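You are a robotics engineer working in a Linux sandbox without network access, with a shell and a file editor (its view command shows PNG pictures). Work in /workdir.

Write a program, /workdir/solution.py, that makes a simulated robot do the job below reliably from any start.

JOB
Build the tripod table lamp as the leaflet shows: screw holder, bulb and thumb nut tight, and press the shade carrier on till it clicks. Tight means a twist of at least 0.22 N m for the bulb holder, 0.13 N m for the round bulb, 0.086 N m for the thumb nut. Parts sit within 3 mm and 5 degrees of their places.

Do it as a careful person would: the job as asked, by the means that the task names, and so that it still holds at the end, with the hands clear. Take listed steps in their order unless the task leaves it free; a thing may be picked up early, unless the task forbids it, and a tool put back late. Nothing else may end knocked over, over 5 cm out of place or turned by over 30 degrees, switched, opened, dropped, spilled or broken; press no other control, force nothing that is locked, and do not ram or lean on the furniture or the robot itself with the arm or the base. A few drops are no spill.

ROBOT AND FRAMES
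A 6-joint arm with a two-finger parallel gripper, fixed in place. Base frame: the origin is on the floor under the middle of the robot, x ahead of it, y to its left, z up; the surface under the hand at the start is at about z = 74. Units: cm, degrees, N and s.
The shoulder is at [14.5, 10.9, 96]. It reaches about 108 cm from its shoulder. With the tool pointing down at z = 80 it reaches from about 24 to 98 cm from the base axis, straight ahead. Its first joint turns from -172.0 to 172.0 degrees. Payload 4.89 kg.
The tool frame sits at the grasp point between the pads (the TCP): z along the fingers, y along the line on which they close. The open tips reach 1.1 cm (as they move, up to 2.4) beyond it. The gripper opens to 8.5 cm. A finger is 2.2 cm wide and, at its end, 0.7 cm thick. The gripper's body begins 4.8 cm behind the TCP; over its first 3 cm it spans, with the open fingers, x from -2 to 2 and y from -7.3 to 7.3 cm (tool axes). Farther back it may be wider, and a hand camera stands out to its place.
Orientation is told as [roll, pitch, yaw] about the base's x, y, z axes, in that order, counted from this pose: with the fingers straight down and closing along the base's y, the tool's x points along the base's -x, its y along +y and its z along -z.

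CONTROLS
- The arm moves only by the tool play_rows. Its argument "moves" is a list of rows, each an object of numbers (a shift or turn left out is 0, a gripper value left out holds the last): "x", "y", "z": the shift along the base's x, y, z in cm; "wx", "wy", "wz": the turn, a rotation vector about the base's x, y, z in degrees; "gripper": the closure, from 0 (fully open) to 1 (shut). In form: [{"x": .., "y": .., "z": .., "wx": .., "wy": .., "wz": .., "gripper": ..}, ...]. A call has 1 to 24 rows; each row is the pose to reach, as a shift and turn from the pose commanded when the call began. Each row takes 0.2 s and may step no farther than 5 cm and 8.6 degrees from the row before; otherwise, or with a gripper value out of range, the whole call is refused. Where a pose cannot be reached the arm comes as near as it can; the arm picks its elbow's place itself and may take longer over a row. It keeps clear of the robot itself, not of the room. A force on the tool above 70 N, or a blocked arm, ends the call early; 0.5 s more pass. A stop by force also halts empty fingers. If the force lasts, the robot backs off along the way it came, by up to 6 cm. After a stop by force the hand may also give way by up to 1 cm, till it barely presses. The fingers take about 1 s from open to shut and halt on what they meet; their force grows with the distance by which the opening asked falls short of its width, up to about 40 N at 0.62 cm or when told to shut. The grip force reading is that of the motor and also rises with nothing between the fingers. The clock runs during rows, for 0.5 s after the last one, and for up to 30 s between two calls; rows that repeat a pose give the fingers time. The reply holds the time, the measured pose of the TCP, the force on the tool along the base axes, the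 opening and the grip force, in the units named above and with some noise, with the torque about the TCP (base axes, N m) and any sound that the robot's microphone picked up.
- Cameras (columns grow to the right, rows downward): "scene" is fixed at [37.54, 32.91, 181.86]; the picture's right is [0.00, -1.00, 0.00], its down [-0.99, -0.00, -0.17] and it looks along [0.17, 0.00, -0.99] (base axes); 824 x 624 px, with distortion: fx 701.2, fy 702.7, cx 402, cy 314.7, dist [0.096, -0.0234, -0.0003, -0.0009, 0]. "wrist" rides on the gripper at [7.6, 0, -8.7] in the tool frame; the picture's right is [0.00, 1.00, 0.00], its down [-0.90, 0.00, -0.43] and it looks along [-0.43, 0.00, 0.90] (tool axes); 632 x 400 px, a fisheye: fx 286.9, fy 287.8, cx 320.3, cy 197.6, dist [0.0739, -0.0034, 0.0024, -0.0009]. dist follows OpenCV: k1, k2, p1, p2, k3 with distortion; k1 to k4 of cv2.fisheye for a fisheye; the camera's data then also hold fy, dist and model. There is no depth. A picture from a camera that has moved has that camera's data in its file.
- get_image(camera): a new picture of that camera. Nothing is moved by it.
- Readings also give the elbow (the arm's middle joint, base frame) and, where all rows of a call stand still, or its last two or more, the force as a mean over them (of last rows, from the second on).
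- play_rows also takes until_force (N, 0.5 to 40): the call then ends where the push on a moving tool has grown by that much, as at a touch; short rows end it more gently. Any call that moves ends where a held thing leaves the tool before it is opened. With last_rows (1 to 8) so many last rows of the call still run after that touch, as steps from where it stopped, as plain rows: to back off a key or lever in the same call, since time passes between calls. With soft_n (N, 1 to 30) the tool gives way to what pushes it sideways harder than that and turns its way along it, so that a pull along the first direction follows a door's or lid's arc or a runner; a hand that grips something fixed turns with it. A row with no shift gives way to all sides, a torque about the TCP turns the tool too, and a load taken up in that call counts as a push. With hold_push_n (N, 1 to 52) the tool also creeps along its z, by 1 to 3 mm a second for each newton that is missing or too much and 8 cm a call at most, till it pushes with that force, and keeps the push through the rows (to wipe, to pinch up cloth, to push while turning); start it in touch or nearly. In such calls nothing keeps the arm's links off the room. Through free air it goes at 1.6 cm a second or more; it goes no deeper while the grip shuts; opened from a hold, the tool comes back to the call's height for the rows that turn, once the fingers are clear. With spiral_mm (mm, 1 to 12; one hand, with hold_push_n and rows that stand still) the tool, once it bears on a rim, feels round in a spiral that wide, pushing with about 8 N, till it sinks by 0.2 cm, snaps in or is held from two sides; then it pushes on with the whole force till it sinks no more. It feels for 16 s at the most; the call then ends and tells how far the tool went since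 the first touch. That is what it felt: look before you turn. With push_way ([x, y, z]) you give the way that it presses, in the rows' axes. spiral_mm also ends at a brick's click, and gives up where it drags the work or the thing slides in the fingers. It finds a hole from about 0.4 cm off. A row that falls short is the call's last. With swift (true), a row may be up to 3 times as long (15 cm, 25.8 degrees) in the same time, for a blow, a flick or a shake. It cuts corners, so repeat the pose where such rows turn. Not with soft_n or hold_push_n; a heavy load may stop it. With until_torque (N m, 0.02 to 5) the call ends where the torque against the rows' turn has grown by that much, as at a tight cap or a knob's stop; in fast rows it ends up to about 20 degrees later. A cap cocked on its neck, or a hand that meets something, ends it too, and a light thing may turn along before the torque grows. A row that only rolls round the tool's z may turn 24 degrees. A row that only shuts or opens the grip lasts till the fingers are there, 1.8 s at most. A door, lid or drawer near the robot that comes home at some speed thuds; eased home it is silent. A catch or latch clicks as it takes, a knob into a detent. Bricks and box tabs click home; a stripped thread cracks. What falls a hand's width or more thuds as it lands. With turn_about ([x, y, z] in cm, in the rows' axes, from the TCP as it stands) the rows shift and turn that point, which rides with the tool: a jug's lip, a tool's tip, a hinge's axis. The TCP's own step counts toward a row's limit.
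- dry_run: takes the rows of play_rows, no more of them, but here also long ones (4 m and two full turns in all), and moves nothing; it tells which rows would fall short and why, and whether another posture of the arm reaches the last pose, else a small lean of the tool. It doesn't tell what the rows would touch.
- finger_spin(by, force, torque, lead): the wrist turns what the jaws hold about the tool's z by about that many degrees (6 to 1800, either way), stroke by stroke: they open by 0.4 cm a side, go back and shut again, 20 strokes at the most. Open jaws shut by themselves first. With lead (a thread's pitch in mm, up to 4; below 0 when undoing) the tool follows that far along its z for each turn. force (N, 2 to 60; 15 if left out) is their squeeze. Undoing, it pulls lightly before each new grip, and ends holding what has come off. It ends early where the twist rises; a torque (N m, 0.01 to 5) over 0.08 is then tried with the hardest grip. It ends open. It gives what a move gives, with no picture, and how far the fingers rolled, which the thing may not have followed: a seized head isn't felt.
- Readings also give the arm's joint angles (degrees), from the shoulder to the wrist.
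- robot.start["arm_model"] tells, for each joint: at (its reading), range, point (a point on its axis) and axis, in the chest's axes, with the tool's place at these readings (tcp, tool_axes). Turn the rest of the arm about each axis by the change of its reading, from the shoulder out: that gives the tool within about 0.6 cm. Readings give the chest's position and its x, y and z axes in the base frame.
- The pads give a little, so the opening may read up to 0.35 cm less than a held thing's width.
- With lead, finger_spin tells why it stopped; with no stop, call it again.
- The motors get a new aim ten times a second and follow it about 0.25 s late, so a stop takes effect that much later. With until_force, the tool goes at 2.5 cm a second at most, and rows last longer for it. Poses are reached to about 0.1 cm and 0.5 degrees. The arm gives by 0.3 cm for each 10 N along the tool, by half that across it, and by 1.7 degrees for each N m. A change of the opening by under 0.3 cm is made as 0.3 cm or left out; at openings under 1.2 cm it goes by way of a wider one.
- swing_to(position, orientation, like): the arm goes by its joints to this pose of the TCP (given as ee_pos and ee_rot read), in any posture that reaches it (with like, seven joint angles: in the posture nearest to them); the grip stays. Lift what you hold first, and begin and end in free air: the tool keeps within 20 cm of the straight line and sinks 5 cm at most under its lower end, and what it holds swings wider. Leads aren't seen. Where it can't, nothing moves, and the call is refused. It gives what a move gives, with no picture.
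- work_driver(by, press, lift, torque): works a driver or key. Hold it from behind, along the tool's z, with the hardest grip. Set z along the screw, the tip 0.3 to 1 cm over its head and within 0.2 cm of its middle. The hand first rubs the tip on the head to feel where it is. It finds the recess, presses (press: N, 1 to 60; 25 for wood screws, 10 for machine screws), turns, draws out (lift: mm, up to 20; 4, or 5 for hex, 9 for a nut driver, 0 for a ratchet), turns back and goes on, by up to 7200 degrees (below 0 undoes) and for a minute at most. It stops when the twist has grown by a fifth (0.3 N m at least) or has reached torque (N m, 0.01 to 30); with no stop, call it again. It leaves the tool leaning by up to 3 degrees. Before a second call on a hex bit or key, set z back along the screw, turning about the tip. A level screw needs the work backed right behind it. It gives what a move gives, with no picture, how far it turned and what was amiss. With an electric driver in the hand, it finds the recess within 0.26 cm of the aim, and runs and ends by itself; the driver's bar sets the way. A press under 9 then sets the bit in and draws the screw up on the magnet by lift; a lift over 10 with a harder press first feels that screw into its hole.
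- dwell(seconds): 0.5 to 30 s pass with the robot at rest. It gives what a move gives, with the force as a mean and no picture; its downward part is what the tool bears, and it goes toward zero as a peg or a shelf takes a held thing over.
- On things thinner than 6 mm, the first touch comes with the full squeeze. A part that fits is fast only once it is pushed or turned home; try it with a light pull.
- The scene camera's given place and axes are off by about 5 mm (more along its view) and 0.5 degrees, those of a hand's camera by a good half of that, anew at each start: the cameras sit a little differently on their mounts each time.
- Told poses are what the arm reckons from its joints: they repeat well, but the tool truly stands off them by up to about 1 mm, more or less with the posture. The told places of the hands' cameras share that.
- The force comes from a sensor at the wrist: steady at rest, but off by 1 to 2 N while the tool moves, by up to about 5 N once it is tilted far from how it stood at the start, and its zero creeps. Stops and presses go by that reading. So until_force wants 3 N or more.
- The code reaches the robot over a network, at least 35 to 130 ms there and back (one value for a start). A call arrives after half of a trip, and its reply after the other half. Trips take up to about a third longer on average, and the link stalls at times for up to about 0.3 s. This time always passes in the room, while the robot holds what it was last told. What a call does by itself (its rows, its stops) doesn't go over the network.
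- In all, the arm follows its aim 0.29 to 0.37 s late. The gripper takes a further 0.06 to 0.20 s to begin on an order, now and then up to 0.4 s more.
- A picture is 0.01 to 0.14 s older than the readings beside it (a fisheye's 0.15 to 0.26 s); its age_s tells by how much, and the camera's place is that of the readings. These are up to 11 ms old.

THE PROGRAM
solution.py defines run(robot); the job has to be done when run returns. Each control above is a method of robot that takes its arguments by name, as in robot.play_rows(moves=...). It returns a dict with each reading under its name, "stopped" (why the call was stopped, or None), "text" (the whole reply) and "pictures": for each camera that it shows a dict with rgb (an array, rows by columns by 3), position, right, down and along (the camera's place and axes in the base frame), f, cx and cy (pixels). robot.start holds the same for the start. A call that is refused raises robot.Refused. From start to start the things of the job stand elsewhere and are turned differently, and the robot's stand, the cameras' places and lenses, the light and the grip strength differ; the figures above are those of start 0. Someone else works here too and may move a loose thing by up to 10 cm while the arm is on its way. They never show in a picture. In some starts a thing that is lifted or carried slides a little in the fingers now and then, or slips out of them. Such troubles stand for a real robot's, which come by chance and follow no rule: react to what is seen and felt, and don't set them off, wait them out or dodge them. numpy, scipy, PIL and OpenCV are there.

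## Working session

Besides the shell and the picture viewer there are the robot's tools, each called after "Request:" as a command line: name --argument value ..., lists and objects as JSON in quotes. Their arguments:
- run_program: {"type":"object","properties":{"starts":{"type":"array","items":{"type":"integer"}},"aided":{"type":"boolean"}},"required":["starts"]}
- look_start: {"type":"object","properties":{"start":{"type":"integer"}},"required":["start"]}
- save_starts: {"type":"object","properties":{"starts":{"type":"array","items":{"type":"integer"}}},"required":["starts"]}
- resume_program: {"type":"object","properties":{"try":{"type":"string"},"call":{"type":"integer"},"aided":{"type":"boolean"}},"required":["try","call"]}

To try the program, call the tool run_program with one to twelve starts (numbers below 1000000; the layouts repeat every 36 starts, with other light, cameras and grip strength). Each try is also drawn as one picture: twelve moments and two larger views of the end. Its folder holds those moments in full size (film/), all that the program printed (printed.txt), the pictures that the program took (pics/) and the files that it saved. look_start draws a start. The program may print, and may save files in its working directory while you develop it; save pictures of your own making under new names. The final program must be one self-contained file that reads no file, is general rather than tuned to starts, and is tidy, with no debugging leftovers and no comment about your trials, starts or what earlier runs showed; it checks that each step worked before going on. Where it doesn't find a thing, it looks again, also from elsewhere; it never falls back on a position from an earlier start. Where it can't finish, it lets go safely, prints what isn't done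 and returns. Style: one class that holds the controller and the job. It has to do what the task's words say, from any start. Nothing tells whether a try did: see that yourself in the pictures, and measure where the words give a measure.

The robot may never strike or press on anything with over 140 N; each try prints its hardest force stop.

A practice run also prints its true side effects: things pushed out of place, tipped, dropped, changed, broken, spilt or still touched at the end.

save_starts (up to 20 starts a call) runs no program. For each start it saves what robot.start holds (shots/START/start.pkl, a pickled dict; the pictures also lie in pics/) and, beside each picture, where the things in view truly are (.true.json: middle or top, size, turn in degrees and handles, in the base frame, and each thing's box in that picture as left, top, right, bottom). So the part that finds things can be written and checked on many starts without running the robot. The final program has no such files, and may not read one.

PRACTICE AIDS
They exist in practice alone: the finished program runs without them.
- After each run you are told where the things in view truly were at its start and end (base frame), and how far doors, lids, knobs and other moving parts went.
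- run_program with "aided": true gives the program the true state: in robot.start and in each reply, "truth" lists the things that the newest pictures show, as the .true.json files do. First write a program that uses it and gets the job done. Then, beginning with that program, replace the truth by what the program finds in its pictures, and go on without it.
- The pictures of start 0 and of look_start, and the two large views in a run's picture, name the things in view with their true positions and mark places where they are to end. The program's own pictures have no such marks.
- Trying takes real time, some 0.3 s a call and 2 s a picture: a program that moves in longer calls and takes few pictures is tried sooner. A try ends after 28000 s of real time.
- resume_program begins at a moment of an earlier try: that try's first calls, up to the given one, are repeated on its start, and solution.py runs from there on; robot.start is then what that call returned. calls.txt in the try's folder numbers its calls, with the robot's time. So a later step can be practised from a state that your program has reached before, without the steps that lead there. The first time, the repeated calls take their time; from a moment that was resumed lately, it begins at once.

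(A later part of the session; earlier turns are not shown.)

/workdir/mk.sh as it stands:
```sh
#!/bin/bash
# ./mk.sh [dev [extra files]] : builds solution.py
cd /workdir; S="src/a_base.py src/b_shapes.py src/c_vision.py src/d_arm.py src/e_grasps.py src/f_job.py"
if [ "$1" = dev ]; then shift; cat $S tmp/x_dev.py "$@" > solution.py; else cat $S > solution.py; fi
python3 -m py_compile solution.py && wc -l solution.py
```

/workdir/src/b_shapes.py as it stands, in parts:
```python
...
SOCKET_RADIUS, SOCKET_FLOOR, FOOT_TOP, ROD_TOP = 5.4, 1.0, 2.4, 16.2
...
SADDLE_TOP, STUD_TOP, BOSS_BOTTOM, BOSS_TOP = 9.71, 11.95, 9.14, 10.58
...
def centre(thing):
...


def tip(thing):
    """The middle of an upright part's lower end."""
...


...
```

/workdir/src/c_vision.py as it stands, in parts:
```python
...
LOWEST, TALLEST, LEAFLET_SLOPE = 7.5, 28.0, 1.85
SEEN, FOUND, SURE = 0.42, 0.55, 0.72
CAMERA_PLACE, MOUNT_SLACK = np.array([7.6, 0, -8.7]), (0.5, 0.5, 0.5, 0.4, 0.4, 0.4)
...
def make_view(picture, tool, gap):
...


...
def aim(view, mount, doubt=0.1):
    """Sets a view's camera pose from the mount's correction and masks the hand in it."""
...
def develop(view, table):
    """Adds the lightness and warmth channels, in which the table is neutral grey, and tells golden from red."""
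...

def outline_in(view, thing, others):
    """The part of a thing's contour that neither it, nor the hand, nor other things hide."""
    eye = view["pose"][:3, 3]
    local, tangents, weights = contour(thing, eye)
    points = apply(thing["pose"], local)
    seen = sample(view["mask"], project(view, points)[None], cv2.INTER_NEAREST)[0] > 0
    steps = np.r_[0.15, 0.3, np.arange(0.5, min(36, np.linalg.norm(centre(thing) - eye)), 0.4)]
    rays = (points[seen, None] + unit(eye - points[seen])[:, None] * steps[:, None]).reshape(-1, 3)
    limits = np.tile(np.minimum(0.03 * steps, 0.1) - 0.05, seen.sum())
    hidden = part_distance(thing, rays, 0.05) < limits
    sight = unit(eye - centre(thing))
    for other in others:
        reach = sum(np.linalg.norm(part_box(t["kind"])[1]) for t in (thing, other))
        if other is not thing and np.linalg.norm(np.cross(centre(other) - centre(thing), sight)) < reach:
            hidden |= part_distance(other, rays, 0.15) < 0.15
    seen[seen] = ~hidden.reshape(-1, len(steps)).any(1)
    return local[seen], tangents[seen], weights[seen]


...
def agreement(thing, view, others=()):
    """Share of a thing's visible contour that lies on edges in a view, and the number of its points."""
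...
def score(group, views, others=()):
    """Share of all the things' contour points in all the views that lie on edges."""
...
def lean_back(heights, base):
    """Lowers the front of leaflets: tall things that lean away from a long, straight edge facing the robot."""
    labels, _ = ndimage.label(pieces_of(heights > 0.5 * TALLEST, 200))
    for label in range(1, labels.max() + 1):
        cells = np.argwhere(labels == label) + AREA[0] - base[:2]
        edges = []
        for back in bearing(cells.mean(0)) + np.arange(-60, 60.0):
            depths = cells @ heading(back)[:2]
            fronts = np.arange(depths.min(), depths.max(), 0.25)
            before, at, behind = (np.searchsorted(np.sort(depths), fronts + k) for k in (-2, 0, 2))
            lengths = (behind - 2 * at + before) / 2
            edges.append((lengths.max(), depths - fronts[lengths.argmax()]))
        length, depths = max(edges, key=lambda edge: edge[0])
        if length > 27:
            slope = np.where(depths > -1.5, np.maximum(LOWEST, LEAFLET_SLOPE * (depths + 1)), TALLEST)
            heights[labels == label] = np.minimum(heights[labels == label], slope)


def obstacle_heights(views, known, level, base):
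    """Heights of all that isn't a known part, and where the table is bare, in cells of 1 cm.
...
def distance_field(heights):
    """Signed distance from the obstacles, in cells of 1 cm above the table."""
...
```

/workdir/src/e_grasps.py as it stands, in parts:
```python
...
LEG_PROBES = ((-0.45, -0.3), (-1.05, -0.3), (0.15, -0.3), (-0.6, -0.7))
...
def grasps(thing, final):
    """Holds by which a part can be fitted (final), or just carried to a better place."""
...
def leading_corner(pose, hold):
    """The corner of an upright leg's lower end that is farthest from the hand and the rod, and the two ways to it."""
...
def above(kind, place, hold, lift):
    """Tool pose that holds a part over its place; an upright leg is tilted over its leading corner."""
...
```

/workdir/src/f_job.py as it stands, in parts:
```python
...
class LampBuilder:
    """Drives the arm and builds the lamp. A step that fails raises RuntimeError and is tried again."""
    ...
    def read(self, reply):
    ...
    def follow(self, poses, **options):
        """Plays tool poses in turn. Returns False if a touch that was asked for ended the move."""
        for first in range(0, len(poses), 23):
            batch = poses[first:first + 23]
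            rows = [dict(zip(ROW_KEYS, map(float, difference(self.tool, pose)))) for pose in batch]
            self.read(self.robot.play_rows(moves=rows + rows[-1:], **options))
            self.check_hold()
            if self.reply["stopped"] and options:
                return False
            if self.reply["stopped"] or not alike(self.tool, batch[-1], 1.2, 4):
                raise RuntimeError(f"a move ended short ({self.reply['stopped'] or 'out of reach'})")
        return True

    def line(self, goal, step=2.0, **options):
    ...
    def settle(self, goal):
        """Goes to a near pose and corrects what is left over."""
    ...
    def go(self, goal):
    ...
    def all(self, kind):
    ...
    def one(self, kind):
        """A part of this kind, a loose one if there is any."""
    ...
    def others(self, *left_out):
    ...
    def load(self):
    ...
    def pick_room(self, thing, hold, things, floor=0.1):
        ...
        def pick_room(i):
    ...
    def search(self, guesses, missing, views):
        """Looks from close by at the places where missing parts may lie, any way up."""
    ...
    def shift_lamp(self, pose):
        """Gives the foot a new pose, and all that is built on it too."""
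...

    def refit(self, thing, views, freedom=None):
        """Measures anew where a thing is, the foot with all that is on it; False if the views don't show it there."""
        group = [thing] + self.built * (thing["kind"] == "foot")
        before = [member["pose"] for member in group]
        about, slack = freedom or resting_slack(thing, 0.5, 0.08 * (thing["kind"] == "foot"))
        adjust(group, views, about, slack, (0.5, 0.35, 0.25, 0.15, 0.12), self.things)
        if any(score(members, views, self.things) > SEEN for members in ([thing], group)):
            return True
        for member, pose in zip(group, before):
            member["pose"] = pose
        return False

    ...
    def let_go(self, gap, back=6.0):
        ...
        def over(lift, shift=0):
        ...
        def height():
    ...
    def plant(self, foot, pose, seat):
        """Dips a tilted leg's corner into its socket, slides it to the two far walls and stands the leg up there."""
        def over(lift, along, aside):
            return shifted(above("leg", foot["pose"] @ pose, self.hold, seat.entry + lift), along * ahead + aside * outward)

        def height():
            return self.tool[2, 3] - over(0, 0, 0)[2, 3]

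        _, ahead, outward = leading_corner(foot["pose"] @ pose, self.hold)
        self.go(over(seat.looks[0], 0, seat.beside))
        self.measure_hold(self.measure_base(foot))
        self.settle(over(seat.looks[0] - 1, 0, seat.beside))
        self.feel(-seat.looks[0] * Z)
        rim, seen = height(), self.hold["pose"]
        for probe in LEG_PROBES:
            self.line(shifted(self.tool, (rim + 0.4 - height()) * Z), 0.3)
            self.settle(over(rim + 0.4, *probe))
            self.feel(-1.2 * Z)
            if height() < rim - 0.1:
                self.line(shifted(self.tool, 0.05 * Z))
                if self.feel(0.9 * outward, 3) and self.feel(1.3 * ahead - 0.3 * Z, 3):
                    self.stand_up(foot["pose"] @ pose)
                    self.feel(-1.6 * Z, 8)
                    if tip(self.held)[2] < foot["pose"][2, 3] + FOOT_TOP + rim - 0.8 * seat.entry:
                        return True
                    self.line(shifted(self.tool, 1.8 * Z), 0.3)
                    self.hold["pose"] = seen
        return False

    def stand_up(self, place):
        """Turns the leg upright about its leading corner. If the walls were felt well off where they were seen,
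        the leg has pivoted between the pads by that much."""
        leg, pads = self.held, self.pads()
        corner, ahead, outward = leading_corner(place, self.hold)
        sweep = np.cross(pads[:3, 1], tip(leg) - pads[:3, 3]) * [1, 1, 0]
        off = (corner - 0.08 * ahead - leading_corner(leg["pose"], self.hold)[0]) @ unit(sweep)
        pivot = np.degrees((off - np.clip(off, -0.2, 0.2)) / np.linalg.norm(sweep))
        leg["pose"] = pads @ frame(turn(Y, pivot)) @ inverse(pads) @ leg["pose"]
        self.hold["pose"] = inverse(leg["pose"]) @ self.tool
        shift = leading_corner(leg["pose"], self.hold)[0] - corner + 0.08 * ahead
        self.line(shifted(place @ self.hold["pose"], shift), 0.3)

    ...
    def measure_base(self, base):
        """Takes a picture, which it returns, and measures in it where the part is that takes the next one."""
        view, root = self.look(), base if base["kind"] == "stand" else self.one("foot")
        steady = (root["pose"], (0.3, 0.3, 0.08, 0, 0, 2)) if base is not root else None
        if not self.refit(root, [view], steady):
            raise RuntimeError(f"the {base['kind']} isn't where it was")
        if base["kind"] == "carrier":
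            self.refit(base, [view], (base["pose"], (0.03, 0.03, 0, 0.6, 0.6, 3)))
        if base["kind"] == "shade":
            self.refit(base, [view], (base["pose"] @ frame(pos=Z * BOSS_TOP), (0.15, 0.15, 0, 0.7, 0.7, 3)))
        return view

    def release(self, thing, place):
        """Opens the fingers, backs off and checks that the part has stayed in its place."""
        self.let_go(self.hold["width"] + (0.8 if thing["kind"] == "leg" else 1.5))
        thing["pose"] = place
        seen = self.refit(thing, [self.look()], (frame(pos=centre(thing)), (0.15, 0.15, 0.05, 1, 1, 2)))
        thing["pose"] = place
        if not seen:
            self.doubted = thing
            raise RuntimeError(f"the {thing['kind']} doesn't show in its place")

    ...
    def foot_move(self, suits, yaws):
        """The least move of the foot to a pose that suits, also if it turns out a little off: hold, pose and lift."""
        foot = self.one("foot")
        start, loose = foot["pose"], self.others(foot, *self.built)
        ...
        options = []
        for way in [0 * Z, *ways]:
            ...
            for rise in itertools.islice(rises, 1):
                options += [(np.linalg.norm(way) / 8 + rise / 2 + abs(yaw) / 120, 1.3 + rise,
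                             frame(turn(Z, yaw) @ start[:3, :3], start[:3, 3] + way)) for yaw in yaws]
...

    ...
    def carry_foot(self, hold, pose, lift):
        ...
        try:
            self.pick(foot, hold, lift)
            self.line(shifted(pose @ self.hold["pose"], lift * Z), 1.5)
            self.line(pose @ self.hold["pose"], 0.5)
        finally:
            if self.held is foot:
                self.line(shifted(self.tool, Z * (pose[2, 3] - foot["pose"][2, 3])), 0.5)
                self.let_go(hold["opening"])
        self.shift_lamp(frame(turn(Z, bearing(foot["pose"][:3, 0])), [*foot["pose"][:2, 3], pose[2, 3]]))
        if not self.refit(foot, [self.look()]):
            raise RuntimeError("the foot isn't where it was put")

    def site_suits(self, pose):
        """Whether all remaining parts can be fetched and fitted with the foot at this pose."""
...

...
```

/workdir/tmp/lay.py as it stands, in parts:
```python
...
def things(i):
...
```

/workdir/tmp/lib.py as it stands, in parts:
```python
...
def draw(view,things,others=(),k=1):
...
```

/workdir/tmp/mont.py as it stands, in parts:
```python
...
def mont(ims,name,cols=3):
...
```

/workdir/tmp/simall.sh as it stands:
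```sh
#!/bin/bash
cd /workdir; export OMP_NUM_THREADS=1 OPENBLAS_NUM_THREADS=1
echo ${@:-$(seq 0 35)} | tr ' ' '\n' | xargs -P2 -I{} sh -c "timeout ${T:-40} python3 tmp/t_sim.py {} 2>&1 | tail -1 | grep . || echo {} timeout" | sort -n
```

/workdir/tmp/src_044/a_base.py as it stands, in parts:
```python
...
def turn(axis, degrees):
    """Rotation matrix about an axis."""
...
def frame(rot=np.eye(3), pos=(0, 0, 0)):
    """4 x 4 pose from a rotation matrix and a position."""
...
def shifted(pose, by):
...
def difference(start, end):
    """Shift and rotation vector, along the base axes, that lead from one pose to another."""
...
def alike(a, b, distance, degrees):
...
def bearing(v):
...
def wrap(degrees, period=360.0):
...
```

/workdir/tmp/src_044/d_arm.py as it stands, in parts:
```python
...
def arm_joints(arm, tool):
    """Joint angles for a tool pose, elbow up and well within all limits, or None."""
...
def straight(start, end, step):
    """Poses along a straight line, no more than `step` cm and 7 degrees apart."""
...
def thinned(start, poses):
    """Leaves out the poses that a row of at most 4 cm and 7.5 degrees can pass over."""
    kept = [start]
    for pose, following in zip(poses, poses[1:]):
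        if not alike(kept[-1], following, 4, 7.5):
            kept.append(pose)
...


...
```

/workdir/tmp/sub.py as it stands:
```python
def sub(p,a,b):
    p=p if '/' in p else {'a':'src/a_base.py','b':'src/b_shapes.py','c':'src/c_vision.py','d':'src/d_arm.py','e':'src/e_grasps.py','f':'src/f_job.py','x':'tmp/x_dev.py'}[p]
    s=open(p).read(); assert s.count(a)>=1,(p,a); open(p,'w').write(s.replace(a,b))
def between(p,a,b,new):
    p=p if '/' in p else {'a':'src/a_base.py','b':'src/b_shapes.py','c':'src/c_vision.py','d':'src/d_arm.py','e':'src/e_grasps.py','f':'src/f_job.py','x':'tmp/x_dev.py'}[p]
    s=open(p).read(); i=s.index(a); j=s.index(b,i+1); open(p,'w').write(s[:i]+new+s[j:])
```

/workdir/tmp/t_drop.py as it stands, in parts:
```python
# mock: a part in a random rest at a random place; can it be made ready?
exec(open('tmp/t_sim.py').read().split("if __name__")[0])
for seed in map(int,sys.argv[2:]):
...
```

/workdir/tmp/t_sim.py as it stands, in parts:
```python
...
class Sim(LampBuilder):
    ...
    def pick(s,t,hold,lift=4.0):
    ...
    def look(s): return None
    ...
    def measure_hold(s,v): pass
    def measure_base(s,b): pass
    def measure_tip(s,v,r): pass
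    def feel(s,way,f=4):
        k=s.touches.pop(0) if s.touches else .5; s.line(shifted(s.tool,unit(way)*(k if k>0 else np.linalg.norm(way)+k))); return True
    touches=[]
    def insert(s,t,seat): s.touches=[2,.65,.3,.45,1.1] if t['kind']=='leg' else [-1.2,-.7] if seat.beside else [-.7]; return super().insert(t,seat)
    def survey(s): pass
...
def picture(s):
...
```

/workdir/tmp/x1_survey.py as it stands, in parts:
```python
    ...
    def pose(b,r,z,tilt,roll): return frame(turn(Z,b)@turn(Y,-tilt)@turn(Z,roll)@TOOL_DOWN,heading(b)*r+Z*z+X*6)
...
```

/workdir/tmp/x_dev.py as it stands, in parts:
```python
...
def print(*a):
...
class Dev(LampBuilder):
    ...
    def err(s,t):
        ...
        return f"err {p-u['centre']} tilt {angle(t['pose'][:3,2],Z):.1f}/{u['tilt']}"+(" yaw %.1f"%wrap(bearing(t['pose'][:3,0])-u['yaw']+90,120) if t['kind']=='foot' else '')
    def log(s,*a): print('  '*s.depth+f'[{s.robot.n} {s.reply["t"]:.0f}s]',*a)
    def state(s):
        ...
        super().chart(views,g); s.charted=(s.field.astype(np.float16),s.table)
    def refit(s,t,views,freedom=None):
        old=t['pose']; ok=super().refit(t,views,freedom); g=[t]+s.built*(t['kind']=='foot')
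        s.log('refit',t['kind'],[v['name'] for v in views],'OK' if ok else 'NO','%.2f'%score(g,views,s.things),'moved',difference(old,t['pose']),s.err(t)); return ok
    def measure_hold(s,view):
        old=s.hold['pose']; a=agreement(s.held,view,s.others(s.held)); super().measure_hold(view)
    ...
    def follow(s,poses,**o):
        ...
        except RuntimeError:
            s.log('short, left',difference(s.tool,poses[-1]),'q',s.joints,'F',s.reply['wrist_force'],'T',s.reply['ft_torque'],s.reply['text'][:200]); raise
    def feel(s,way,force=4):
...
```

```bash
cd /workdir && cat > tmp/a.py <<'E'
exec(open('tmp/sub.py').read())
sub('c','np.arange(0.5, min(36, np.linalg.norm(centre(thing) - eye)), 0.4)]','np.arange(0.5, min(55, np.linalg.norm(centre(thing) - eye) + 8), 0.4)]')
sub('f','''        for first in range(0, len(poses), 23):''','''        poses = [pose for a, b in zip([self.tool] + poses, poses) for pose in straight(a, b, 4.5)]
        for first in range(0, len(poses), 23):''')
sub('d','alike(kept[-1], following, 4, 7.5)','alike(kept[-1], following, 4, 6.9)')
sub('d','at most 4 cm and 7.5 degrees','at most 4 cm and 7 degrees')
sub('f','''        _, ahead, outward = leading_corner(foot["pose"] @ pose, self.hold)
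        self.go(over(seat.looks[0], 0, seat.beside))
        self.measure_hold(self.measure_base(foot))
''','''        self.go(over(seat.looks[0], 0, seat.beside))
        self.measure_hold(self.measure_base(foot))
''')
sub('f','''        def over(lift, along, aside):
            return shifted(above("leg", foot["pose"] @ pose, self.hold, seat.entry + lift), along * ahead + aside * outward)
''','''        def over(lift, *shifts):
            _, *ways = leading_corner(foot["pose"] @ pose, self.hold)
            return shifted(above("leg", foot["pose"] @ pose, self.hold, seat.entry + lift), np.dot(shifts, ways))
''')
sub('f','''        rim, seen = height(), self.hold["pose"]
''','''        rim, seen = height(), self.hold["pose"]
        _, ahead, outward = leading_corner(foot["pose"] @ pose, self.hold)
''')
sub('f','self.feel(1.3 * ahead - 0.3 * Z, 3)','self.feel(1.3 * ahead - 0.04 * outward - 0.22 * Z, 3)')
between('f','''        try:
            self.pick(foot, hold, lift)''','    def site_suits','''        try:
            self.pick(foot, hold, lift)
            self.line(shifted(pose @ self.hold["pose"], lift * Z), 1.5)
        finally:
            if self.held is foot:
                self.feel((pose[2, 3] - foot["pose"][2, 3] - 1.0) * Z, 11)
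                self.let_go(hold["opening"])
        self.shift_lamp(frame(turn(Z, bearing(foot["pose"][:3, 0])), [*foot["pose"][:2, 3], pose[2, 3]]))
        if not self.find_lamp([self.look()]):
            raise RuntimeError("the foot isn't where it was put")

''')
sub('f','1.3 + rise,','1.8 + rise,')
sub('f','''    def refit(self, thing, views, freedom=None):''','''    def find_lamp(self, views):
        """Measures anew where the foot is and how it is turned, also if it has lagged behind the hand."""
        foot, trials = self.one("foot"), []
        start = foot["pose"]
        for yaw in (0, 8, -8, 16, -16, 24, -24, 32, -32):
            self.shift_lamp(start @ frame(turn(Z, yaw)))
            if self.refit(foot, views):
                trials.append((score([foot] + self.built, views, self.things) - abs(yaw) / 2000, foot["pose"]))
        self.shift_lamp(max(trials, key=lambda trial: trial[0], default=(0, start))[1])
        return bool(trials)

    def refit(self, thing, views, freedom=None):''')
sub('tmp/t_sim.py',"    def measure_base(s,b): pass","    def measure_base(s,b): pass\n    def find_lamp(s,v): return True")
sub('tmp/t_sim.py',"        k=s.touches.pop(0)","        if f==11: s.touches=[-1.0]\n        k=s.touches.pop(0)")
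E
python3 tmp/a.py
cat > tmp/off.py <<'E'
# offline builder restored from a shot's state
exec(open('tmp/t_sim.py').read().split("if __name__")[0])
def shot(run,start,i,S={}):
    if (run,start) not in S: S[run,start]=pickle.load(open(f'runs/{run}_start{start}/shots.pkl','rb'))
    p=S[run,start][i]; st=p['state']; v=make_view(p,p['tool'],p['gap']); v['name']=p['name']; v['truth']=p['truth']; aim(v,st['mount']); develop(v,st['colour']); return v,st
def at(run,start,i):
    v,st=shot(run,start,i); F=pickle.load(open(f'runs/{run}_start{start}/state.pkl','rb')); s=Sim(start%36); s.arm=F['arm']
    s.things=[dict(t) for t in st['things']]; s.built=[s.things[j] for j in st['built']]; s.held=None if st['held'] is None else s.things[st['held']]; s.hold=st['hold']
    s.field,s.table=F['charted'][0].astype(float),F['charted'][1]; s.tool=v['tool']; s.joints=arm_joints(s.arm,s.tool); s.gap=v['gap']; return s,v
E
cat > tmp/dbg1.py <<'E'
exec(open('tmp/off.py').read())
np.set_printoptions(precision=2)
for st,i in ((23,45),(3,28),(33,29)):
  for k in (i-1,i,i+1):
    s,v=at('044',st,k); Sim.refit=LampBuilder.refit; f=s.one('foot'); tr=[u for u in v['truth'] if 'foot' in u['name']]
    if s.held or not tr: continue
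    a=wrap(bearing(f['pose'][:3,0])-tr[0]['yaw']+90,120); t0=time.time(); LampBuilder.find_lamp(s,[v]); print(st,k,'%.1f -> %.1f'%(a,wrap(bearing(f['pose'][:3,0])-tr[0]['yaw']+90,120)),'%.1fs'%(time.time()-t0))
s,v=at('044',23,93); print(s.refit(s.one('foot'),[v],(s.one('foot')['pose'], (0.3, 0.3, 0.08, 0, 0, 2))),[(t['kind'],'%.2f/%d'%agreement(t,v,s.things)) for t in [s.one('foot')]+s.built])
s,v=at('044',33,38); c=s.one('carrier'); print(centre(c),c['pose'][:3,:3].round(2))
H=grasps(c,False); ok=[h for h in H if arm_joints(s.arm,c['pose']@h['pose']) is not None]; print(len(H),len(ok))
for name,th in (('all',s.others(c)),('nofoot',s.others(c,s.one('foot'),*s.built))): print(name,sorted([round(s.pick_room(c,h,th),2) for h in ok])[::-1][:8])
f=s.field; s.field=None; print('nofield',sorted([round(s.pick_room(c,h,s.others(c)),2) for h in ok])[::-1][:8])
s.field=f; s.S['heights']=np.argmax(f>0,axis=2)*1.; mont([picture(s),draw(shot('044',33,37)[0],[c],s.things,k=1.16)],'tmp/m.png',2)
E
python3 tmp/dbg1.py
```

```text
23 44 -1.8 -> -0.2 0.9s
23 45 -12.9 -> -0.4 0.9s
23 46 -15.0 -> -5.0 0.4s
3 27 -0.3 -> -0.5 0.9s
3 28 -16.6 -> 1.4 0.6s
3 29 -16.6 -> -1.2 0.5s
33 28 -0.1 -> 0.2 0.9s
33 29 -15.0 -> 0.4 0.9s
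33 30 -14.8 -> -6.8 0.3s
True [('foot', '0.00/0'), ('leg', '0.00/0'), ('leg', '0.00/0'), ('leg', '0.00/0'), ('hub', '0.00/0'), ('holder', '0.00/0'), ('bulb', '0.65/31'), ('carrier', '0.42/145')]
[37.72 90.75 75.78] [[-0.76 -0.03 -0.65]
 [-0.63  0.24  0.74]
 [ 0.14  0.97 -0.2 ]]
330 68
all [np.float64(-0.86), np.float64(-0.86), np.float64(-0.92), np.float64(-0.92), np.float64(-0.92), np.float64(-0.92), np.float64(-1.05), np.float64(-1.05)]
nofoot [np.float64(-0.86), np.float64(-0.86), np.float64(-0.92), np.float64(-0.92), np.float64(-0.92), np.float64(-0.92), np.float64(-1.05), np.float64(-1.05)]
nofield [np.float64(1.89), np.float64(1.89), np.float64(1.89), np.float64(1.89), np.float64(1.88), np.float64(1.88), np.float64(1.63), np.float64(1.63)]
```

View /workdir/tmp/m.png

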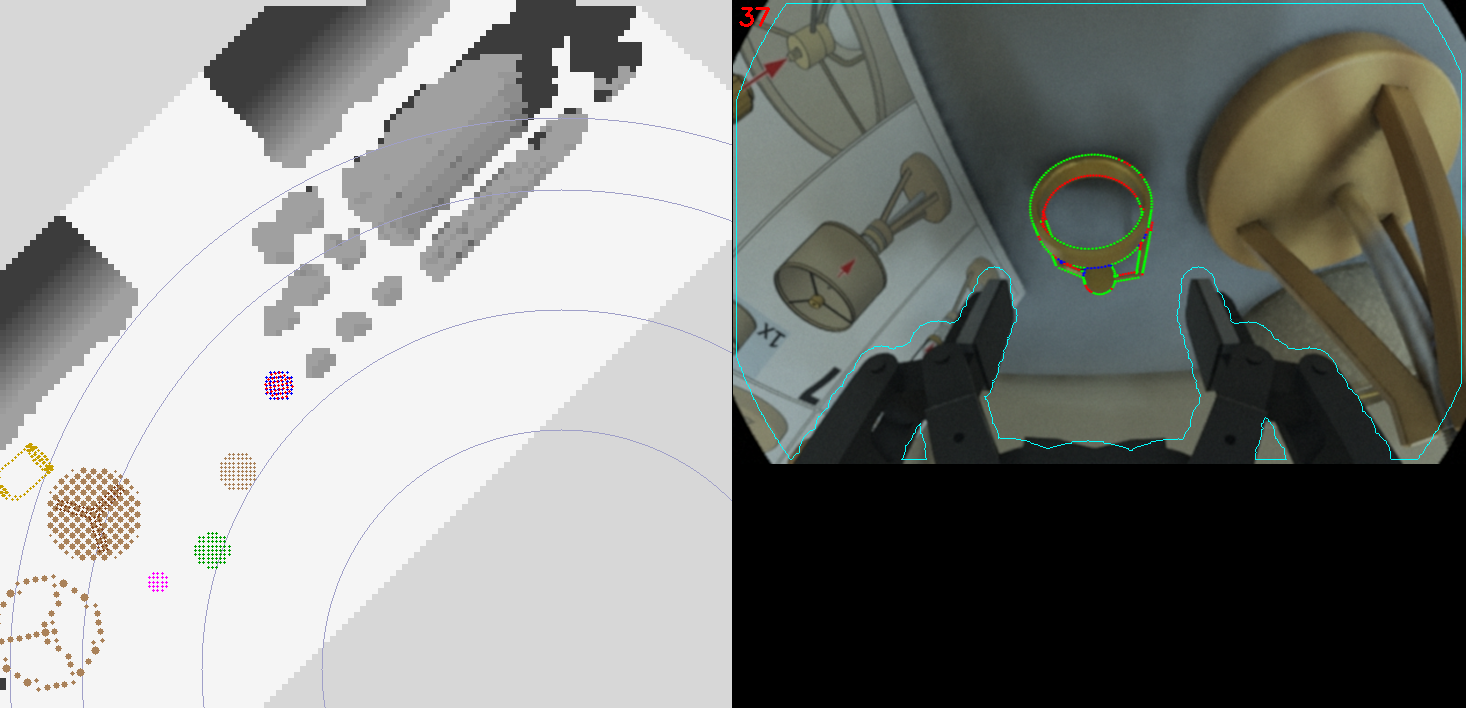

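```bash
cd /workdir && cat > tmp/a.py <<'E'
exec(open('tmp/sub.py').read())
sub('c','np.maximum(LOWEST, LEAFLET_SLOPE * (depths + 1))','np.maximum(2.0, LEAFLET_SLOPE * (depths + 1))')
sub('f','def refit(self, thing, views, freedom=None):','def refit(self, thing, views, freedom=None, least=SEEN):')
sub('f','self.things) > SEEN for members','self.things) > least for members')
between('f','''        if not self.refit(root, [view], steady):''','''    def release(self''','''        seen = self.refit(root, [view], steady, GLIMPSED if steady else SEEN)
        if base["kind"] == "carrier":
            seen |= self.refit(base, [view], (base["pose"], (0.03, 0.03, 0, 0.6, 0.6, 3)))
        if base["kind"] == "shade":
            seen |= self.refit(base, [view], (base["pose"] @ frame(pos=Z * BOSS_TOP), (0.15, 0.15, 0, 0.7, 0.7, 3)))
        if not seen:
            raise RuntimeError(f"the {base['kind']} isn't where it was")
        return view

''')
sub('c','SEEN, FOUND, SURE = 0.42, 0.55, 0.72','GLIMPSED, SEEN, FOUND, SURE = 0.33, 0.42, 0.55, 0.72')
sub('x','def refit(s,t,views,freedom=None):','def refit(s,t,views,*a):')
sub('x','super().refit(t,views,freedom)','super().refit(t,views,*a)')
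sub('x',"    def measure_hold(s,view):","    def find_lamp(s,v):\n        f=s.one('foot'); old=f['pose']; s.mute=1; r=super().find_lamp(v); s.mute=0; s.log('find_lamp',r,difference(old,f['pose']),s.err(f)); return r\n    mute=0\n    def measure_hold(s,view):")
sub('x',"    def log(s,*a): print(","    def log(s,*a): s.mute or print(")
sub('x',"s.reply['text'][:200]); raise","s.reply['stopped']); raise")
E
python3 tmp/a.py; cat > tmp/dbg1.py <<'E'
exec(open('tmp/off.py').read())
np.set_printoptions(precision=2)
s,v=at('044',33,38); c=s.one('carrier')
V_=[shot('044',33,i)[0] for i in range(0,20)]; s0,_=at('044',33,21)
h,s.table=obstacle_heights(V_,s0.things,74.,s.arm['base']); s.field=distance_field(h)
H=grasps(c,False); ok=[h for h in H if arm_joints(s.arm,c['pose']@h['pose']) is not None]
print(np.sort([s.pick_room(c,h,s.others(c)) for h in ok])[::-1][:8])
E
python3 tmp/dbg1.py; T=90 tmp/simall.sh 0 12 24; ./mk.sh dev
cat > tmp/res.py <<'E'
# summary of a batch: picks, troubles, hard values
import sys,re,glob
for d in sorted(glob.glob(f'runs/{sys.argv[1]}_start*'),key=lambda d:int(d.split('start')[1])):
    L=open(d+'/log.txt').read().split('\n'); out=[]; n=0
    for l in L:
        if '] sink' in l: n+=1
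        m=re.search(r'\] (pick|straighten|survey|screw|withdraw|set_down|search) ?(\w*)',l)
        if m:
            if n>(6 if out and out[-1].startswith('leg') else 2): out[-1]+='*%d'%n
            n=0
            if m[1]=='pick': out.append(m[2][:3])
            elif m[1] in('survey','set_down','search'): out.append({'survey':'S','set_down':'v','search':'?'}[m[1]])
        if l.startswith('Trouble'): out.append('<'+l[9:-1]+'>')
        if l.startswith(('Not done','The lamp','Traceback')): out.append(l[:20])
    print(d.split('start')[1],' '.join(out))
E
python3 tmp/res.py 044 | cut -c1-260
```

```text
0 OK 9s 1201 rows foot 0/-80; relay nut 5 t0; foot 5/0
12 OK 9s 1255 rows foot 2/-40; foot 0/-120; foot 2/0
24 OK 10s 1277 rows foot 0/40; foot 2/-120; relay bulb 26 t72; foot 18/0
2163 solution.py
1 S leg leg*10 foo <a move ended short (out of reach)> S leg bul*3 nut v foo hub hol bul car <the carrier isn't where it was> S ? car sha nut The lamp is built.
3 S leg leg foo <a move ended short (out of reach)> S leg <the leg doesn't go on>*14 S v leg bul foo hub hol <the holder isn't between the fingers> S ? hol bul car sha <the shade slipped out of the fingers> S ? sha nut v nut The lamp is built.
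12 S leg foo leg foo leg bul*3 foo hub hol bul car sha <the shade slipped out of the fingers> S ? sha nut The lamp is built.
20 S leg leg foo leg bul foo hub hol bul car sha nut*4 The lamp is built.
22 S leg*10 leg leg v foo leg hol v bul*3 nut v foo hub hol bul car sha <the shade slipped out of the fingers> S ? sha <the shade slipped out of the fingers> S ? ? sha <the nut wasn't found> S nut The lamp is built.
23 S leg leg <the leg isn't between the fingers> S ? leg foo leg <the leg doesn't go on>*11 S v leg bul v bul*3 foo hub hol bul car sha <the carrier isn't where it was> S <the shade slipped out of the fingers> S <the foot wasn't found again> S <the foot wasn't
28 S leg leg foo leg bul hub hol bul car <the carrier isn't where it was> S ? car sha nut The lamp is built.
33 S leg foo leg foo leg bul car <the carrier doesn't lie as it seemed> S <the carrier can't be reached> S ? <row 2 steps farther than a row can; nothing moved> S ? <row 1 steps farther than a row can; nothing moved> S ? <row 2 steps farther than a row can; noTraceback (most recent call last):
  File "/workdir/tmp/dbg1.py", line 4, in <module>
    V_=[shot('044',33,i)[0] for i in range(0,20)]; s0,_=at('044',33,21)
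        ~~~~^^^^^^^^^^^^
  File "<string>", line 5, in shot
  File "src/c_vision.py", line 64, in develop
    rgb = view["rgb"] / table.astype(np.float32)
                        ^^^^^^^^^^^^
AttributeError: 'NoneType' object has no attribute 'astype'
```

```bash
cd /workdir && sed -i "s/aim(v,st\['mount'\]); develop(v,st\['colour'\]); return v,st/L=S[run,start][-1]['state']; aim(v,L['mount']); develop(v,L['colour']); return v,st/" tmp/off.py && python3 tmp/dbg1.py; python3 tmp/lg.py 044 3 | sed -n '/fit nut/,$p' | grep -v "twist\|finger_spin" | cut -c1-150 | head -20; python3 tmp/lg.py 044 22 | sed -n '1,12p' | cut -c1-150; python3 tmp/lg.py 044 1 | sed -n '12,26p' | cut -c1-150
```

```text
[ 1.42  1.4   1.38  1.01  0.92  0.83 -1.53 -1.53]
828 fit nut
 828 relay nut
 828 pick nut [28. 76. 74.] cost .60 q [57. 59. 56. 101. 70. 55.]
 831 refit nut [123] OK .92 moved [.08 -.04 . . . .] err [-.03 .04 .] tilt .0/0
 838 held gap 2.69 F [2.0, .7, -1.2]
 838 set_down
 841 hold nut 124 .88 -> .96 (45) in tool [.12 . -.13 .01 .1 .12] err [-.09 -.03 .2] tilt .2/0
 847 refit nut [125] OK .92 moved [.05 .02 . . . .] err [-.05 .02 .] tilt .0/0
 847 insert nut
 847 pick nut [40. 70. 74.] cost .00 q [54. 52. 70. 122. 90. -6.]
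 850 refit nut [126] OK .86 moved [-.05 .01 . . . .] err [-.1 .03 .] tilt .0/0
 857 held gap 2.69 F [.9, .1, -.8]
 861 refit foot [127] OK .77 moved [-.04 -.04 -.01 . . -.17] err [-.07 -.03 .1] tilt .0/0 yaw -.9
 861 refit shade [127] OK .93 moved [-.02 -.01 . .15 -.01 -.34] err [-.13 .03 .06] tilt 1.0/1
 861 hold nut 127 .73 -> .74 (43) in tool [.01 .06 -.02 -. .01 .] err [-.1 .03 .06] tilt .9/1
 sinks z 101.41
 870 refit foot [128] OK .79 moved [.01 .01 -.01 . . .17] err [-.07 -.02 .1] tilt .0/0 yaw -.7
 870 refit shade [128] OK .94 moved [-. -. . .18 .05 -.16] err [-.12 .02 .06] tilt .9/1
 870 tip rise .04 128 .66 -> .68 (42) moved [-. -.03 .04] err [-.05 -.03 .05] tilt .9/1
 sinks z 101.29
[0 0s] survey
63 fit_leg
 63 insert leg
 63 pick leg [49. 73. 75.] cost .15 q [47. 56. 80. 169. 79. 164.]
 69 refit leg [21] OK .92 moved [-.18 -.03 . . . .1] err [.12 -.16 .03] tilt 90.0/90
 76 held gap 1.19 F [.3, 1.3, .9]
 80 refit foot [22] OK .93 moved [.07 -.01 .09 . . -.07] err [.22 -.17 .12] tilt .0/0 yaw -.6
 80 hold leg 22 .50 -> .89 (83) in tool [.14 -.07 -.02 .26 -.5 .34] err [.2 -.03 .02] tilt 20.6/159
 sinks z 76.73 76.51 76.55 76.54
 98 stand_up corner [-.38 .03 1.08] pivot -1.1 F [1.08 2.12 6.9]
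 sinks z 76.44 76.71 76.49 76.51 76.54
 119 stand_up corner [.19 .02 1.08] pivot .7 F [-.18 1.76 2.7]
 103 refit leg [23] OK .73 moved [.08 .07 .04 -.45 -.19 1.59] err [.05 .05 .17] tilt .5/180
103 fit_leg
 103 insert leg
 103 pick leg [57. 57. 75.] cost .30 q [34. 49. 92. 167. 75. 152.]
 108 refit leg [24] OK .94 moved [-.09 .07 . . . .07] err [.06 -.01 .03] tilt 90.0/90
 115 held gap 1.2 F [.0, .3, .7]
 120 refit foot [25] OK .81 moved [-.01 -.02 -.06 . . -.52] err [-. -.02 .06] tilt .0/0 yaw -.7
 120 hold leg 25 .53 -> .69 (75) in tool [.01 .05 .03 .08 .9 -.12] err [-.04 -.02 .17] tilt 21.6/157
 sinks z 76.79 76.56 76.62 76.49
 138 stand_up corner [-.11 -.06 1.08] pivot -.0 F [.19 -2.54 6.6]
 sinks z 76.48 76.71 76.55 76.54 76.56
 159 stand_up corner [.13 -.07 1.15] pivot .1 F [-2.17 -1.3 .9]
 sinks z 75.11
 165 refit leg [26] OK .85 moved [-.21 .07 .01 .47 -.44 1.05] err [-.19 .05 .07] tilt .6/180
165 fit_leg
```

```bash
cd /workdir && cat > tmp/a.py <<'E'
exec(open('tmp/sub.py').read())
between('f','''        for probe in LEG_PROBES:''','''    def stand_up(self''','''        slides = ((0.05 * Z, 0.9 * outward), (0.02 * Z - 0.05 * outward, 1.3 * ahead - 0.22 * Z), (0.04 * Z, 0.8 * ahead))
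        for probe in LEG_PROBES:
            self.line(shifted(self.tool, (rim + 0.4 - height()) * Z), 0.3)
            self.settle(over(rim + 0.4, *probe))
            self.feel(-1.2 * Z)
            if height() < rim - 0.1 and all(self.line(shifted(self.tool, ease)) and self.feel(way, 3) for ease, way in slides):
                self.stand_up(foot["pose"] @ pose)
                self.feel(-1.6 * Z, 8)
                if tip(self.held)[2] < foot["pose"][2, 3] + FOOT_TOP + rim - 0.8 * seat.entry:
                    return True
                self.line(shifted(self.tool, 1.8 * Z), 0.3)
                self.hold["pose"] = seen
        return False

''')
sub('f','- corner + 0.08 * ahead\n        self.line(shifted(place','- corner + 0.07 * ahead + 0.05 * outward\n        self.line(shifted(place')
sub('tmp/t_sim.py','[2,.65,.3,.45,1.1]','[2,.65,.3,.45,.01,1.15]')
E
python3 tmp/a.py; T=90 tmp/simall.sh 0; ./mk.sh dev
```

```text
0 OK 8s 1210 rows foot 0/-80; relay nut 5 t0; foot 5/0
2162 solution.py
```

Request:
run_program --starts '[33,2,4,5,6,8,9,13]' --aided true

```text
start 33: the program ran to its end; ended at 2674 s after 1317 calls; force stops 0; side effects: none; picture: runs/045_start33/film.png
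truly, at the start (base frame, cm): lamp foot middle [32.1, 78.1, 82.1], turned -46.0 degrees; lamp leg middle [52.6, 71.6, 74.7], turned -48.0 degrees; lamp leg middle [58.0, 65.5, 74.7], turned -48.0 degrees; lamp leg middle [62.2, 56.5, 74.7], turned -53.0 degrees; lamp hub middle [38.9, 53.8, 75.0], turned -167.0 degrees; drum shade middle [12.1, 85.9, 79.3], turned 131.0 degrees; bulb holder middle [25.8, 58.1, 75.8], turned -57.0 degrees; round bulb middle [47.2, 60.4, 75.5], turned 55.0 degrees; shade carrier middle [37.5, 90.7, 75.8], turned -140.0 degrees; thumb nut middle [20.5, 67.2, 75.2], turned -16.0 degrees; block letter middle [56.9, 39.2, 77.4], turned -45.0 degrees; block letter middle [62.6, 33.6, 77.4], turned -45.0 degrees; block letter middle [68.2, 27.9, 77.4], turned -45.0 degrees; bulb stand middle [53.4, 47.0, 75.0], turned -45.0 degrees; block letter middle [63.3, 45.6, 77.4], turned -45.0 degrees; block letter middle [68.9, 40.0, 77.4], turned -45.0 degrees
truly, at the end (base frame, cm): lamp foot middle [42.1, 37.9, 82.1], turned 140.0 degrees; lamp leg middle [43.2, 34.8, 81.6], turned 110.0 degrees; lamp leg middle [44.3, 40.5, 81.6], turned -130.0 degrees; lamp leg middle [38.8, 38.6, 81.6], turned -8.0 degrees; lamp hub middle [42.2, 37.9, 88.0], turned -161.0 degrees; drum shade middle [42.1, 37.9, 95.3], turned 90.0 degrees; bulb holder middle [42.1, 37.9, 90.8], turned -133.0 degrees; round bulb middle [42.1, 37.9, 94.4], turned 142.0 degrees; shade carrier middle [42.1, 37.9, 95.4], turned 151.0 degrees; thumb nut middle [42.1, 37.9, 101.8], turned -130.0 degrees; block letter middle [56.9, 39.2, 77.4], turned -45.0 degrees; bulb stand middle [53.2, 47.0, 75.0], turned -45.0 degrees; block letter middle [62.6, 33.6, 77.4], turned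 -45.0 degrees; block letter middle [63.3, 45.6, 77.4], turned -45.0 degrees
Trouble: the foot slipped out of the fingers.
Trouble: the shade slipped out of the fingers.
Trouble: the nut slipped out of the fingers.
Trouble: the nut doesn't go on.
Trouble: the nut slipped out of the fingers.
Trouble: the nut slipped out of the fingers.
The lamp is built.
real 1264 s cpu 144 s mem 403 MB

start 2: the program ran to its end; ended at 1423 s after 684 calls; force stops 0; side effects: none; picture: runs/045_start2/film.png
truly, at the start (base frame, cm): lamp foot middle [61.4, 37.3, 82.1], turned 172.0 degrees; lamp leg middle [71.0, 19.5, 74.7], turned -88.0 degrees; lamp leg middle [69.5, 9.4, 74.7], turned -89.0 degrees; lamp leg middle [74.5, 1.5, 74.7], turned -87.0 degrees; lamp hub middle [74.7, 34.8, 75.0], turned -98.0 degrees; drum shade middle [62.8, 59.1, 79.3], turned 168.0 degrees; bulb holder middle [58.7, 18.1, 75.8], turned -105.0 degrees; round bulb middle [46.9, 1.9, 75.5], turned -154.0 degrees; shade carrier middle [46.2, 21.2, 75.8], turned -171.0 degrees; thumb nut middle [43.2, 48.2, 75.2], turned 19.0 degrees; block letter middle [62.0, -15.5, 77.4], turned -90.0 degrees; block letter middle [53.0, -15.5, 77.4], turned -90.0 degrees; block letter middle [53.0, -23.5, 77.4], turned -90.0 degrees; block letter middle [62.0, -23.5, 77.4], turned -90.0 degrees; block letter middle [62.0, -7.5, 77.4], turned -90.0 degrees; block letter middle [53.0, -7.5, 77.4], turned -90.0 degrees
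truly, at the end (base frame, cm): lamp foot middle [61.4, 37.4, 82.1], turned 106.0 degrees; lamp leg middle [59.0, 39.7, 81.6], turned -44.0 degrees; lamp leg middle [60.5, 34.1, 81.6], turned -103.0 degrees; drum shade middle [61.3, 37.4, 95.3], turned 41.0 degrees; bulb holder middle [61.4, 37.4, 90.8], turned -136.0 degrees; round bulb middle [61.4, 37.4, 94.4], turned 106.0 degrees; shade carrier middle [61.4, 37.4, 95.4], turned 41.0 degrees; thumb nut middle [61.4, 37.4, 101.7], turned -88.0 degrees
The lamp is built.
real 700 s cpu 34 s mem 286 MB

start 4: the program ran to its end; ended at 1575 s after 718 calls; force stops 0; side effects: none; picture: runs/045_start4/film.png
truly, at the start (base frame, cm): lamp foot middle [69.7, 18.1, 82.1], turned 170.0 degrees; lamp leg middle [71.7, 2.4, 74.7], turned -94.0 degrees; lamp leg middle [71.0, -5.0, 74.7], turned -90.0 degrees; lamp leg middle [70.5, -14.1, 74.7], turned -82.0 degrees; lamp hub middle [57.0, 3.1, 75.0], turned 169.0 degrees; drum shade middle [81.2, 43.7, 79.3], turned -87.0 degrees; bulb holder middle [41.3, 21.3, 75.8], turned 67.0 degrees; round bulb middle [52.9, -6.8, 75.5], turned -166.0 degrees; shade carrier middle [51.7, 17.4, 75.8], turned 20.0 degrees; thumb nut middle [45.5, 41.0, 75.2], turned -126.0 degrees
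truly, at the end (base frame, cm): lamp foot middle [67.8, 18.0, 82.1], turned 57.0 degrees; lamp leg middle [64.8, 16.4, 81.6], turned 28.0 degrees; lamp leg middle [68.0, 21.4, 81.6], turned -93.0 degrees; lamp hub middle [67.9, 18.0, 88.0], turned -145.0 degrees; drum shade middle [67.9, 18.0, 95.3], turned -116.0 degrees; bulb holder middle [67.8, 18.0, 90.8], turned 7.0 degrees; round bulb middle [67.8, 18.0, 94.4], turned -169.0 degrees; shade carrier middle [67.8, 18.0, 95.4], turned 64.0 degrees; thumb nut middle [67.8, 18.0, 101.7], turned 110.0 degrees
The lamp is built.
real 766 s cpu 50 s mem 265 MB

start 5: the program ran to its end; ended at 1561 s after 731 calls; force stops 0; side effects: none; picture: runs/045_start5/film.png
truly, at the start (base frame, cm): lamp foot middle [40.8, 64.5, 82.1], turned 45.0 degrees; lamp leg middle [56.0, 60.4, 74.7], turned -37.0 degrees; lamp leg middle [65.3, 57.4, 74.7], turned -44.0 degrees; lamp leg middle [74.0, 50.4, 74.7], turned -26.0 degrees; lamp hub middle [55.4, 72.7, 75.0], turned 72.0 degrees; drum shade middle [28.5, 88.6, 79.3], turned -139.0 degrees; bulb holder middle [57.8, 47.4, 75.8], turned 29.0 degrees; round bulb middle [48.3, 40.0, 75.5], turned 59.0 degrees; shade carrier middle [16.9, 67.1, 75.8], turned -58.0 degrees; thumb nut middle [44.2, 78.0, 75.2], turned 21.0 degrees
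truly, at the end (base frame, cm): lamp foot middle [29.9, 56.0, 82.1], turned 31.0 degrees; lamp leg middle [31.6, 53.1, 81.6], turned 122.0 degrees; lamp leg middle [26.5, 55.9, 81.6], turned 2.0 degrees; lamp leg middle [31.5, 59.0, 81.6], turned 62.0 degrees; lamp hub middle [29.8, 55.9, 88.0], turned 89.0 degrees; drum shade middle [29.8, 56.0, 95.2], turned -138.0 degrees; bulb holder middle [29.9, 56.0, 90.8], turned -20.0 degrees; round bulb middle [29.9, 56.0, 94.4], turned 140.0 degrees; shade carrier middle [29.9, 56.0, 95.4], turned 102.0 degrees; thumb nut middle [29.9, 56.0, 101.7], turned -68.0 degrees
The lamp is built.
real 760 s cpu 47 s mem 278 MB

start 6: the program ran to its end; ended at 1775 s after 823 calls; force stops 0; side effects: none; picture: runs/045_start6/film.png
truly, at the start (base frame, cm): lamp foot middle [8.7, 59.2, 82.1], turned 40.0 degrees; lamp leg middle [44.9, 62.6, 74.7], turned -45.0 degrees; lamp leg middle [49.6, 56.3, 74.7], turned -43.0 degrees; lamp leg middle [53.2, 49.5, 74.7], turned -42.0 degrees; lamp hub middle [30.5, 47.7, 75.0], turned 49.0 degrees; drum shade middle [14.3, 92.0, 79.3], turned -149.0 degrees; bulb holder middle [31.6, 58.6, 75.8], turned -63.0 degrees; round bulb middle [27.5, 77.0, 75.5], turned 19.0 degrees; shade carrier middle [20.3, 69.2, 75.8], turned 40.0 degrees; thumb nut middle [-2.7, 77.8, 75.2], turned -85.0 degrees; bulb stand middle [46.3, 40.0, 75.0], turned -45.0 degrees
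truly, at the end (base frame, cm): lamp foot middle [2.0, 51.9, 82.1], turned -85.0 degrees; lamp leg middle [4.0, 49.1, 81.6], turned 125.0 degrees; lamp leg middle [-1.3, 51.7, 81.6], turned 5.0 degrees; lamp leg middle [3.5, 55.0, 81.6], turned 66.0 degrees; lamp hub middle [2.0, 51.9, 88.0], turned 67.0 degrees; drum shade middle [2.0, 51.9, 95.3], turned 68.0 degrees; bulb holder middle [2.0, 51.9, 90.8], turned -85.0 degrees; round bulb middle [2.0, 51.9, 94.4], turned 73.0 degrees; shade carrier middle [2.0, 51.9, 95.4], turned 68.0 degrees; thumb nut middle [2.0, 51.9, 101.7], turned 152.0 degrees
Trouble: the foot isn't where it was seen.
The lamp is built.
real 819 s cpu 49 s mem 295 MB

start 8: the program ran to its end; ended at 1790 s after 846 calls; force stops 0; side effects: none; picture: runs/045_start8/film.png
truly, at the start (base frame, cm): lamp foot middle [35.0, 68.0, 82.1], turned -57.0 degrees; lamp leg middle [47.3, 60.5, 74.7], turned -37.0 degrees; lamp leg middle [52.8, 52.9, 74.7], turned -49.0 degrees; lamp leg middle [63.4, 46.1, 74.7], turned -49.0 degrees; lamp hub middle [26.5, 50.3, 75.0], turned -70.0 degrees; drum shade middle [19.3, 87.9, 79.3], turned -137.0 degrees; bulb holder middle [43.5, 45.9, 75.8], turned -49.0 degrees; round bulb middle [24.0, 37.8, 75.5], turned 99.0 degrees; shade carrier middle [19.2, 60.9, 75.8], turned -112.0 degrees; thumb nut middle [10.9, 66.0, 75.2], turned 35.0 degrees; block letter middle [53.4, 28.6, 77.4], turned -45.0 degrees; bulb stand middle [49.9, 36.4, 75.0], turned -45.0 degrees; block letter middle [59.8, 35.0, 77.4], turned -45.0 degrees; block letter middle [59.0, 23.0, 77.4], turned -45.0 degrees; block letter middle [65.4, 29.3, 77.4], turned -45.0 degrees; block letter middle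 [64.7, 17.3, 77.4], turned -45.0 degrees
truly, at the end (base frame, cm): lamp foot middle [35.9, 68.1, 82.1], turned 160.0 degrees; lamp leg middle [32.6, 67.6, 81.6], turned -170.0 degrees; lamp leg middle [38.0, 65.5, 81.6], turned -48.0 degrees; lamp hub middle [35.9, 68.2, 88.0], turned -65.0 degrees; drum shade middle [35.9, 68.2, 95.3], turned 54.0 degrees; bulb holder middle [35.9, 68.1, 90.8], turned -80.0 degrees; round bulb middle [35.9, 68.2, 94.4], turned 163.0 degrees; shade carrier middle [35.9, 68.2, 95.4], turned 56.0 degrees; thumb nut middle [35.9, 68.2, 101.7], turned -141.0 degrees
Trouble: the leg isn't between the fingers.
The lamp is built.
real 874 s cpu 52 s mem 294 MB

start 9: the program ran to its end; ended at 1616 s after 706 calls; force stops 0; side effects: none; picture: runs/045_start9/film.png
truly, at the start (base frame, cm): lamp foot middle [37.0, 72.8, 82.1], turned -38.0 degrees; lamp leg middle [56.6, 67.1, 74.7], turned -41.0 degrees; lamp leg middle [60.8, 60.8, 74.7], turned -45.0 degrees; lamp leg middle [71.2, 58.8, 74.7], turned -40.0 degrees; lamp hub middle [41.6, 88.0, 75.0], turned -81.0 degrees; drum shade middle [22.5, 98.9, 79.3], turned 5.0 degrees; bulb holder middle [44.2, 59.1, 75.8], turned 91.0 degrees; round bulb middle [34.3, 39.2, 75.5], turned 178.0 degrees; shade carrier middle [17.0, 64.1, 75.8], turned -134.0 degrees; thumb nut middle [20.0, 78.3, 75.2], turned -18.0 degrees; block letter middle [60.5, 35.7, 77.4], turned -45.0 degrees; block letter middle [66.1, 30.1, 77.4], turned -45.0 degrees; block letter middle [71.8, 24.4, 77.4], turned -45.0 degrees; block letter middle [66.8, 42.1, 77.4], turned -45.0 degrees; bulb stand middle [56.9, 43.5, 75.0], turned -45.0 degrees; block letter middle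 [72.5, 36.4, 77.4], turned -45.0 degrees
truly, at the end (base frame, cm): lamp foot middle [28.0, 46.1, 82.1], turned -79.0 degrees; lamp leg middle [24.7, 45.4, 81.6], turned 12.0 degrees; lamp leg middle [30.2, 43.5, 81.6], turned 133.0 degrees; lamp hub middle [28.0, 46.2, 88.0], turned -74.0 degrees; drum shade middle [27.9, 46.0, 95.3], turned -115.0 degrees; bulb holder middle [28.0, 46.1, 90.8], turned 59.0 degrees; round bulb middle [28.0, 46.1, 94.4], turned 146.0 degrees; shade carrier middle [28.0, 46.1, 95.4], turned -174.0 degrees; thumb nut middle [28.0, 46.1, 101.7], turned -121.0 degrees
The lamp is built.
real 755 s cpu 41 s mem 292 MB

start 13: the program ran to its end; ended at 1536 s after 726 calls; force stops 0; side effects: none; picture: runs/045_start13/film.png
truly, at the start (base frame, cm): lamp foot middle [18.5, 58.7, 82.1], turned 170.0 degrees; lamp leg middle [39.1, 58.2, 74.7], turned -42.0 degrees; lamp leg middle [49.7, 58.3, 74.7], turned -44.0 degrees; lamp leg middle [56.5, 54.5, 74.7], turned -43.0 degrees; lamp hub middle [34.2, 66.5, 75.0], turned -112.0 degrees; drum shade middle [26.8, 80.0, 79.3], turned -45.0 degrees; bulb holder middle [39.7, 31.6, 75.8], turned 137.0 degrees; round bulb middle [30.0, 37.1, 75.5], turned 76.0 degrees; shade carrier middle [6.5, 71.3, 75.8], turned 104.0 degrees; thumb nut middle [9.2, 88.3, 75.2], turned -83.0 degrees
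truly, at the end (base frame, cm): lamp foot middle [22.1, 52.0, 82.1], turned 163.0 degrees; lamp leg middle [23.1, 55.3, 81.6], turned 73.0 degrees; lamp leg middle [24.4, 49.5, 81.6], turned -47.0 degrees; lamp leg middle [18.8, 51.4, 81.6], turned 15.0 degrees; lamp hub middle [22.2, 52.0, 88.0], turned 154.0 degrees; drum shade middle [22.0, 52.0, 95.3], turned -129.0 degrees; bulb holder middle [22.1, 52.0, 90.8], turned 139.0 degrees; round bulb middle [22.1, 52.0, 94.4], turned 131.0 degrees; shade carrier middle [22.0, 52.1, 95.4], turned 112.0 degrees; thumb nut middle [22.0, 52.1, 101.8], turned 158.0 degrees
The lamp is built.
real 735 s cpu 43 s mem 293 MB
```

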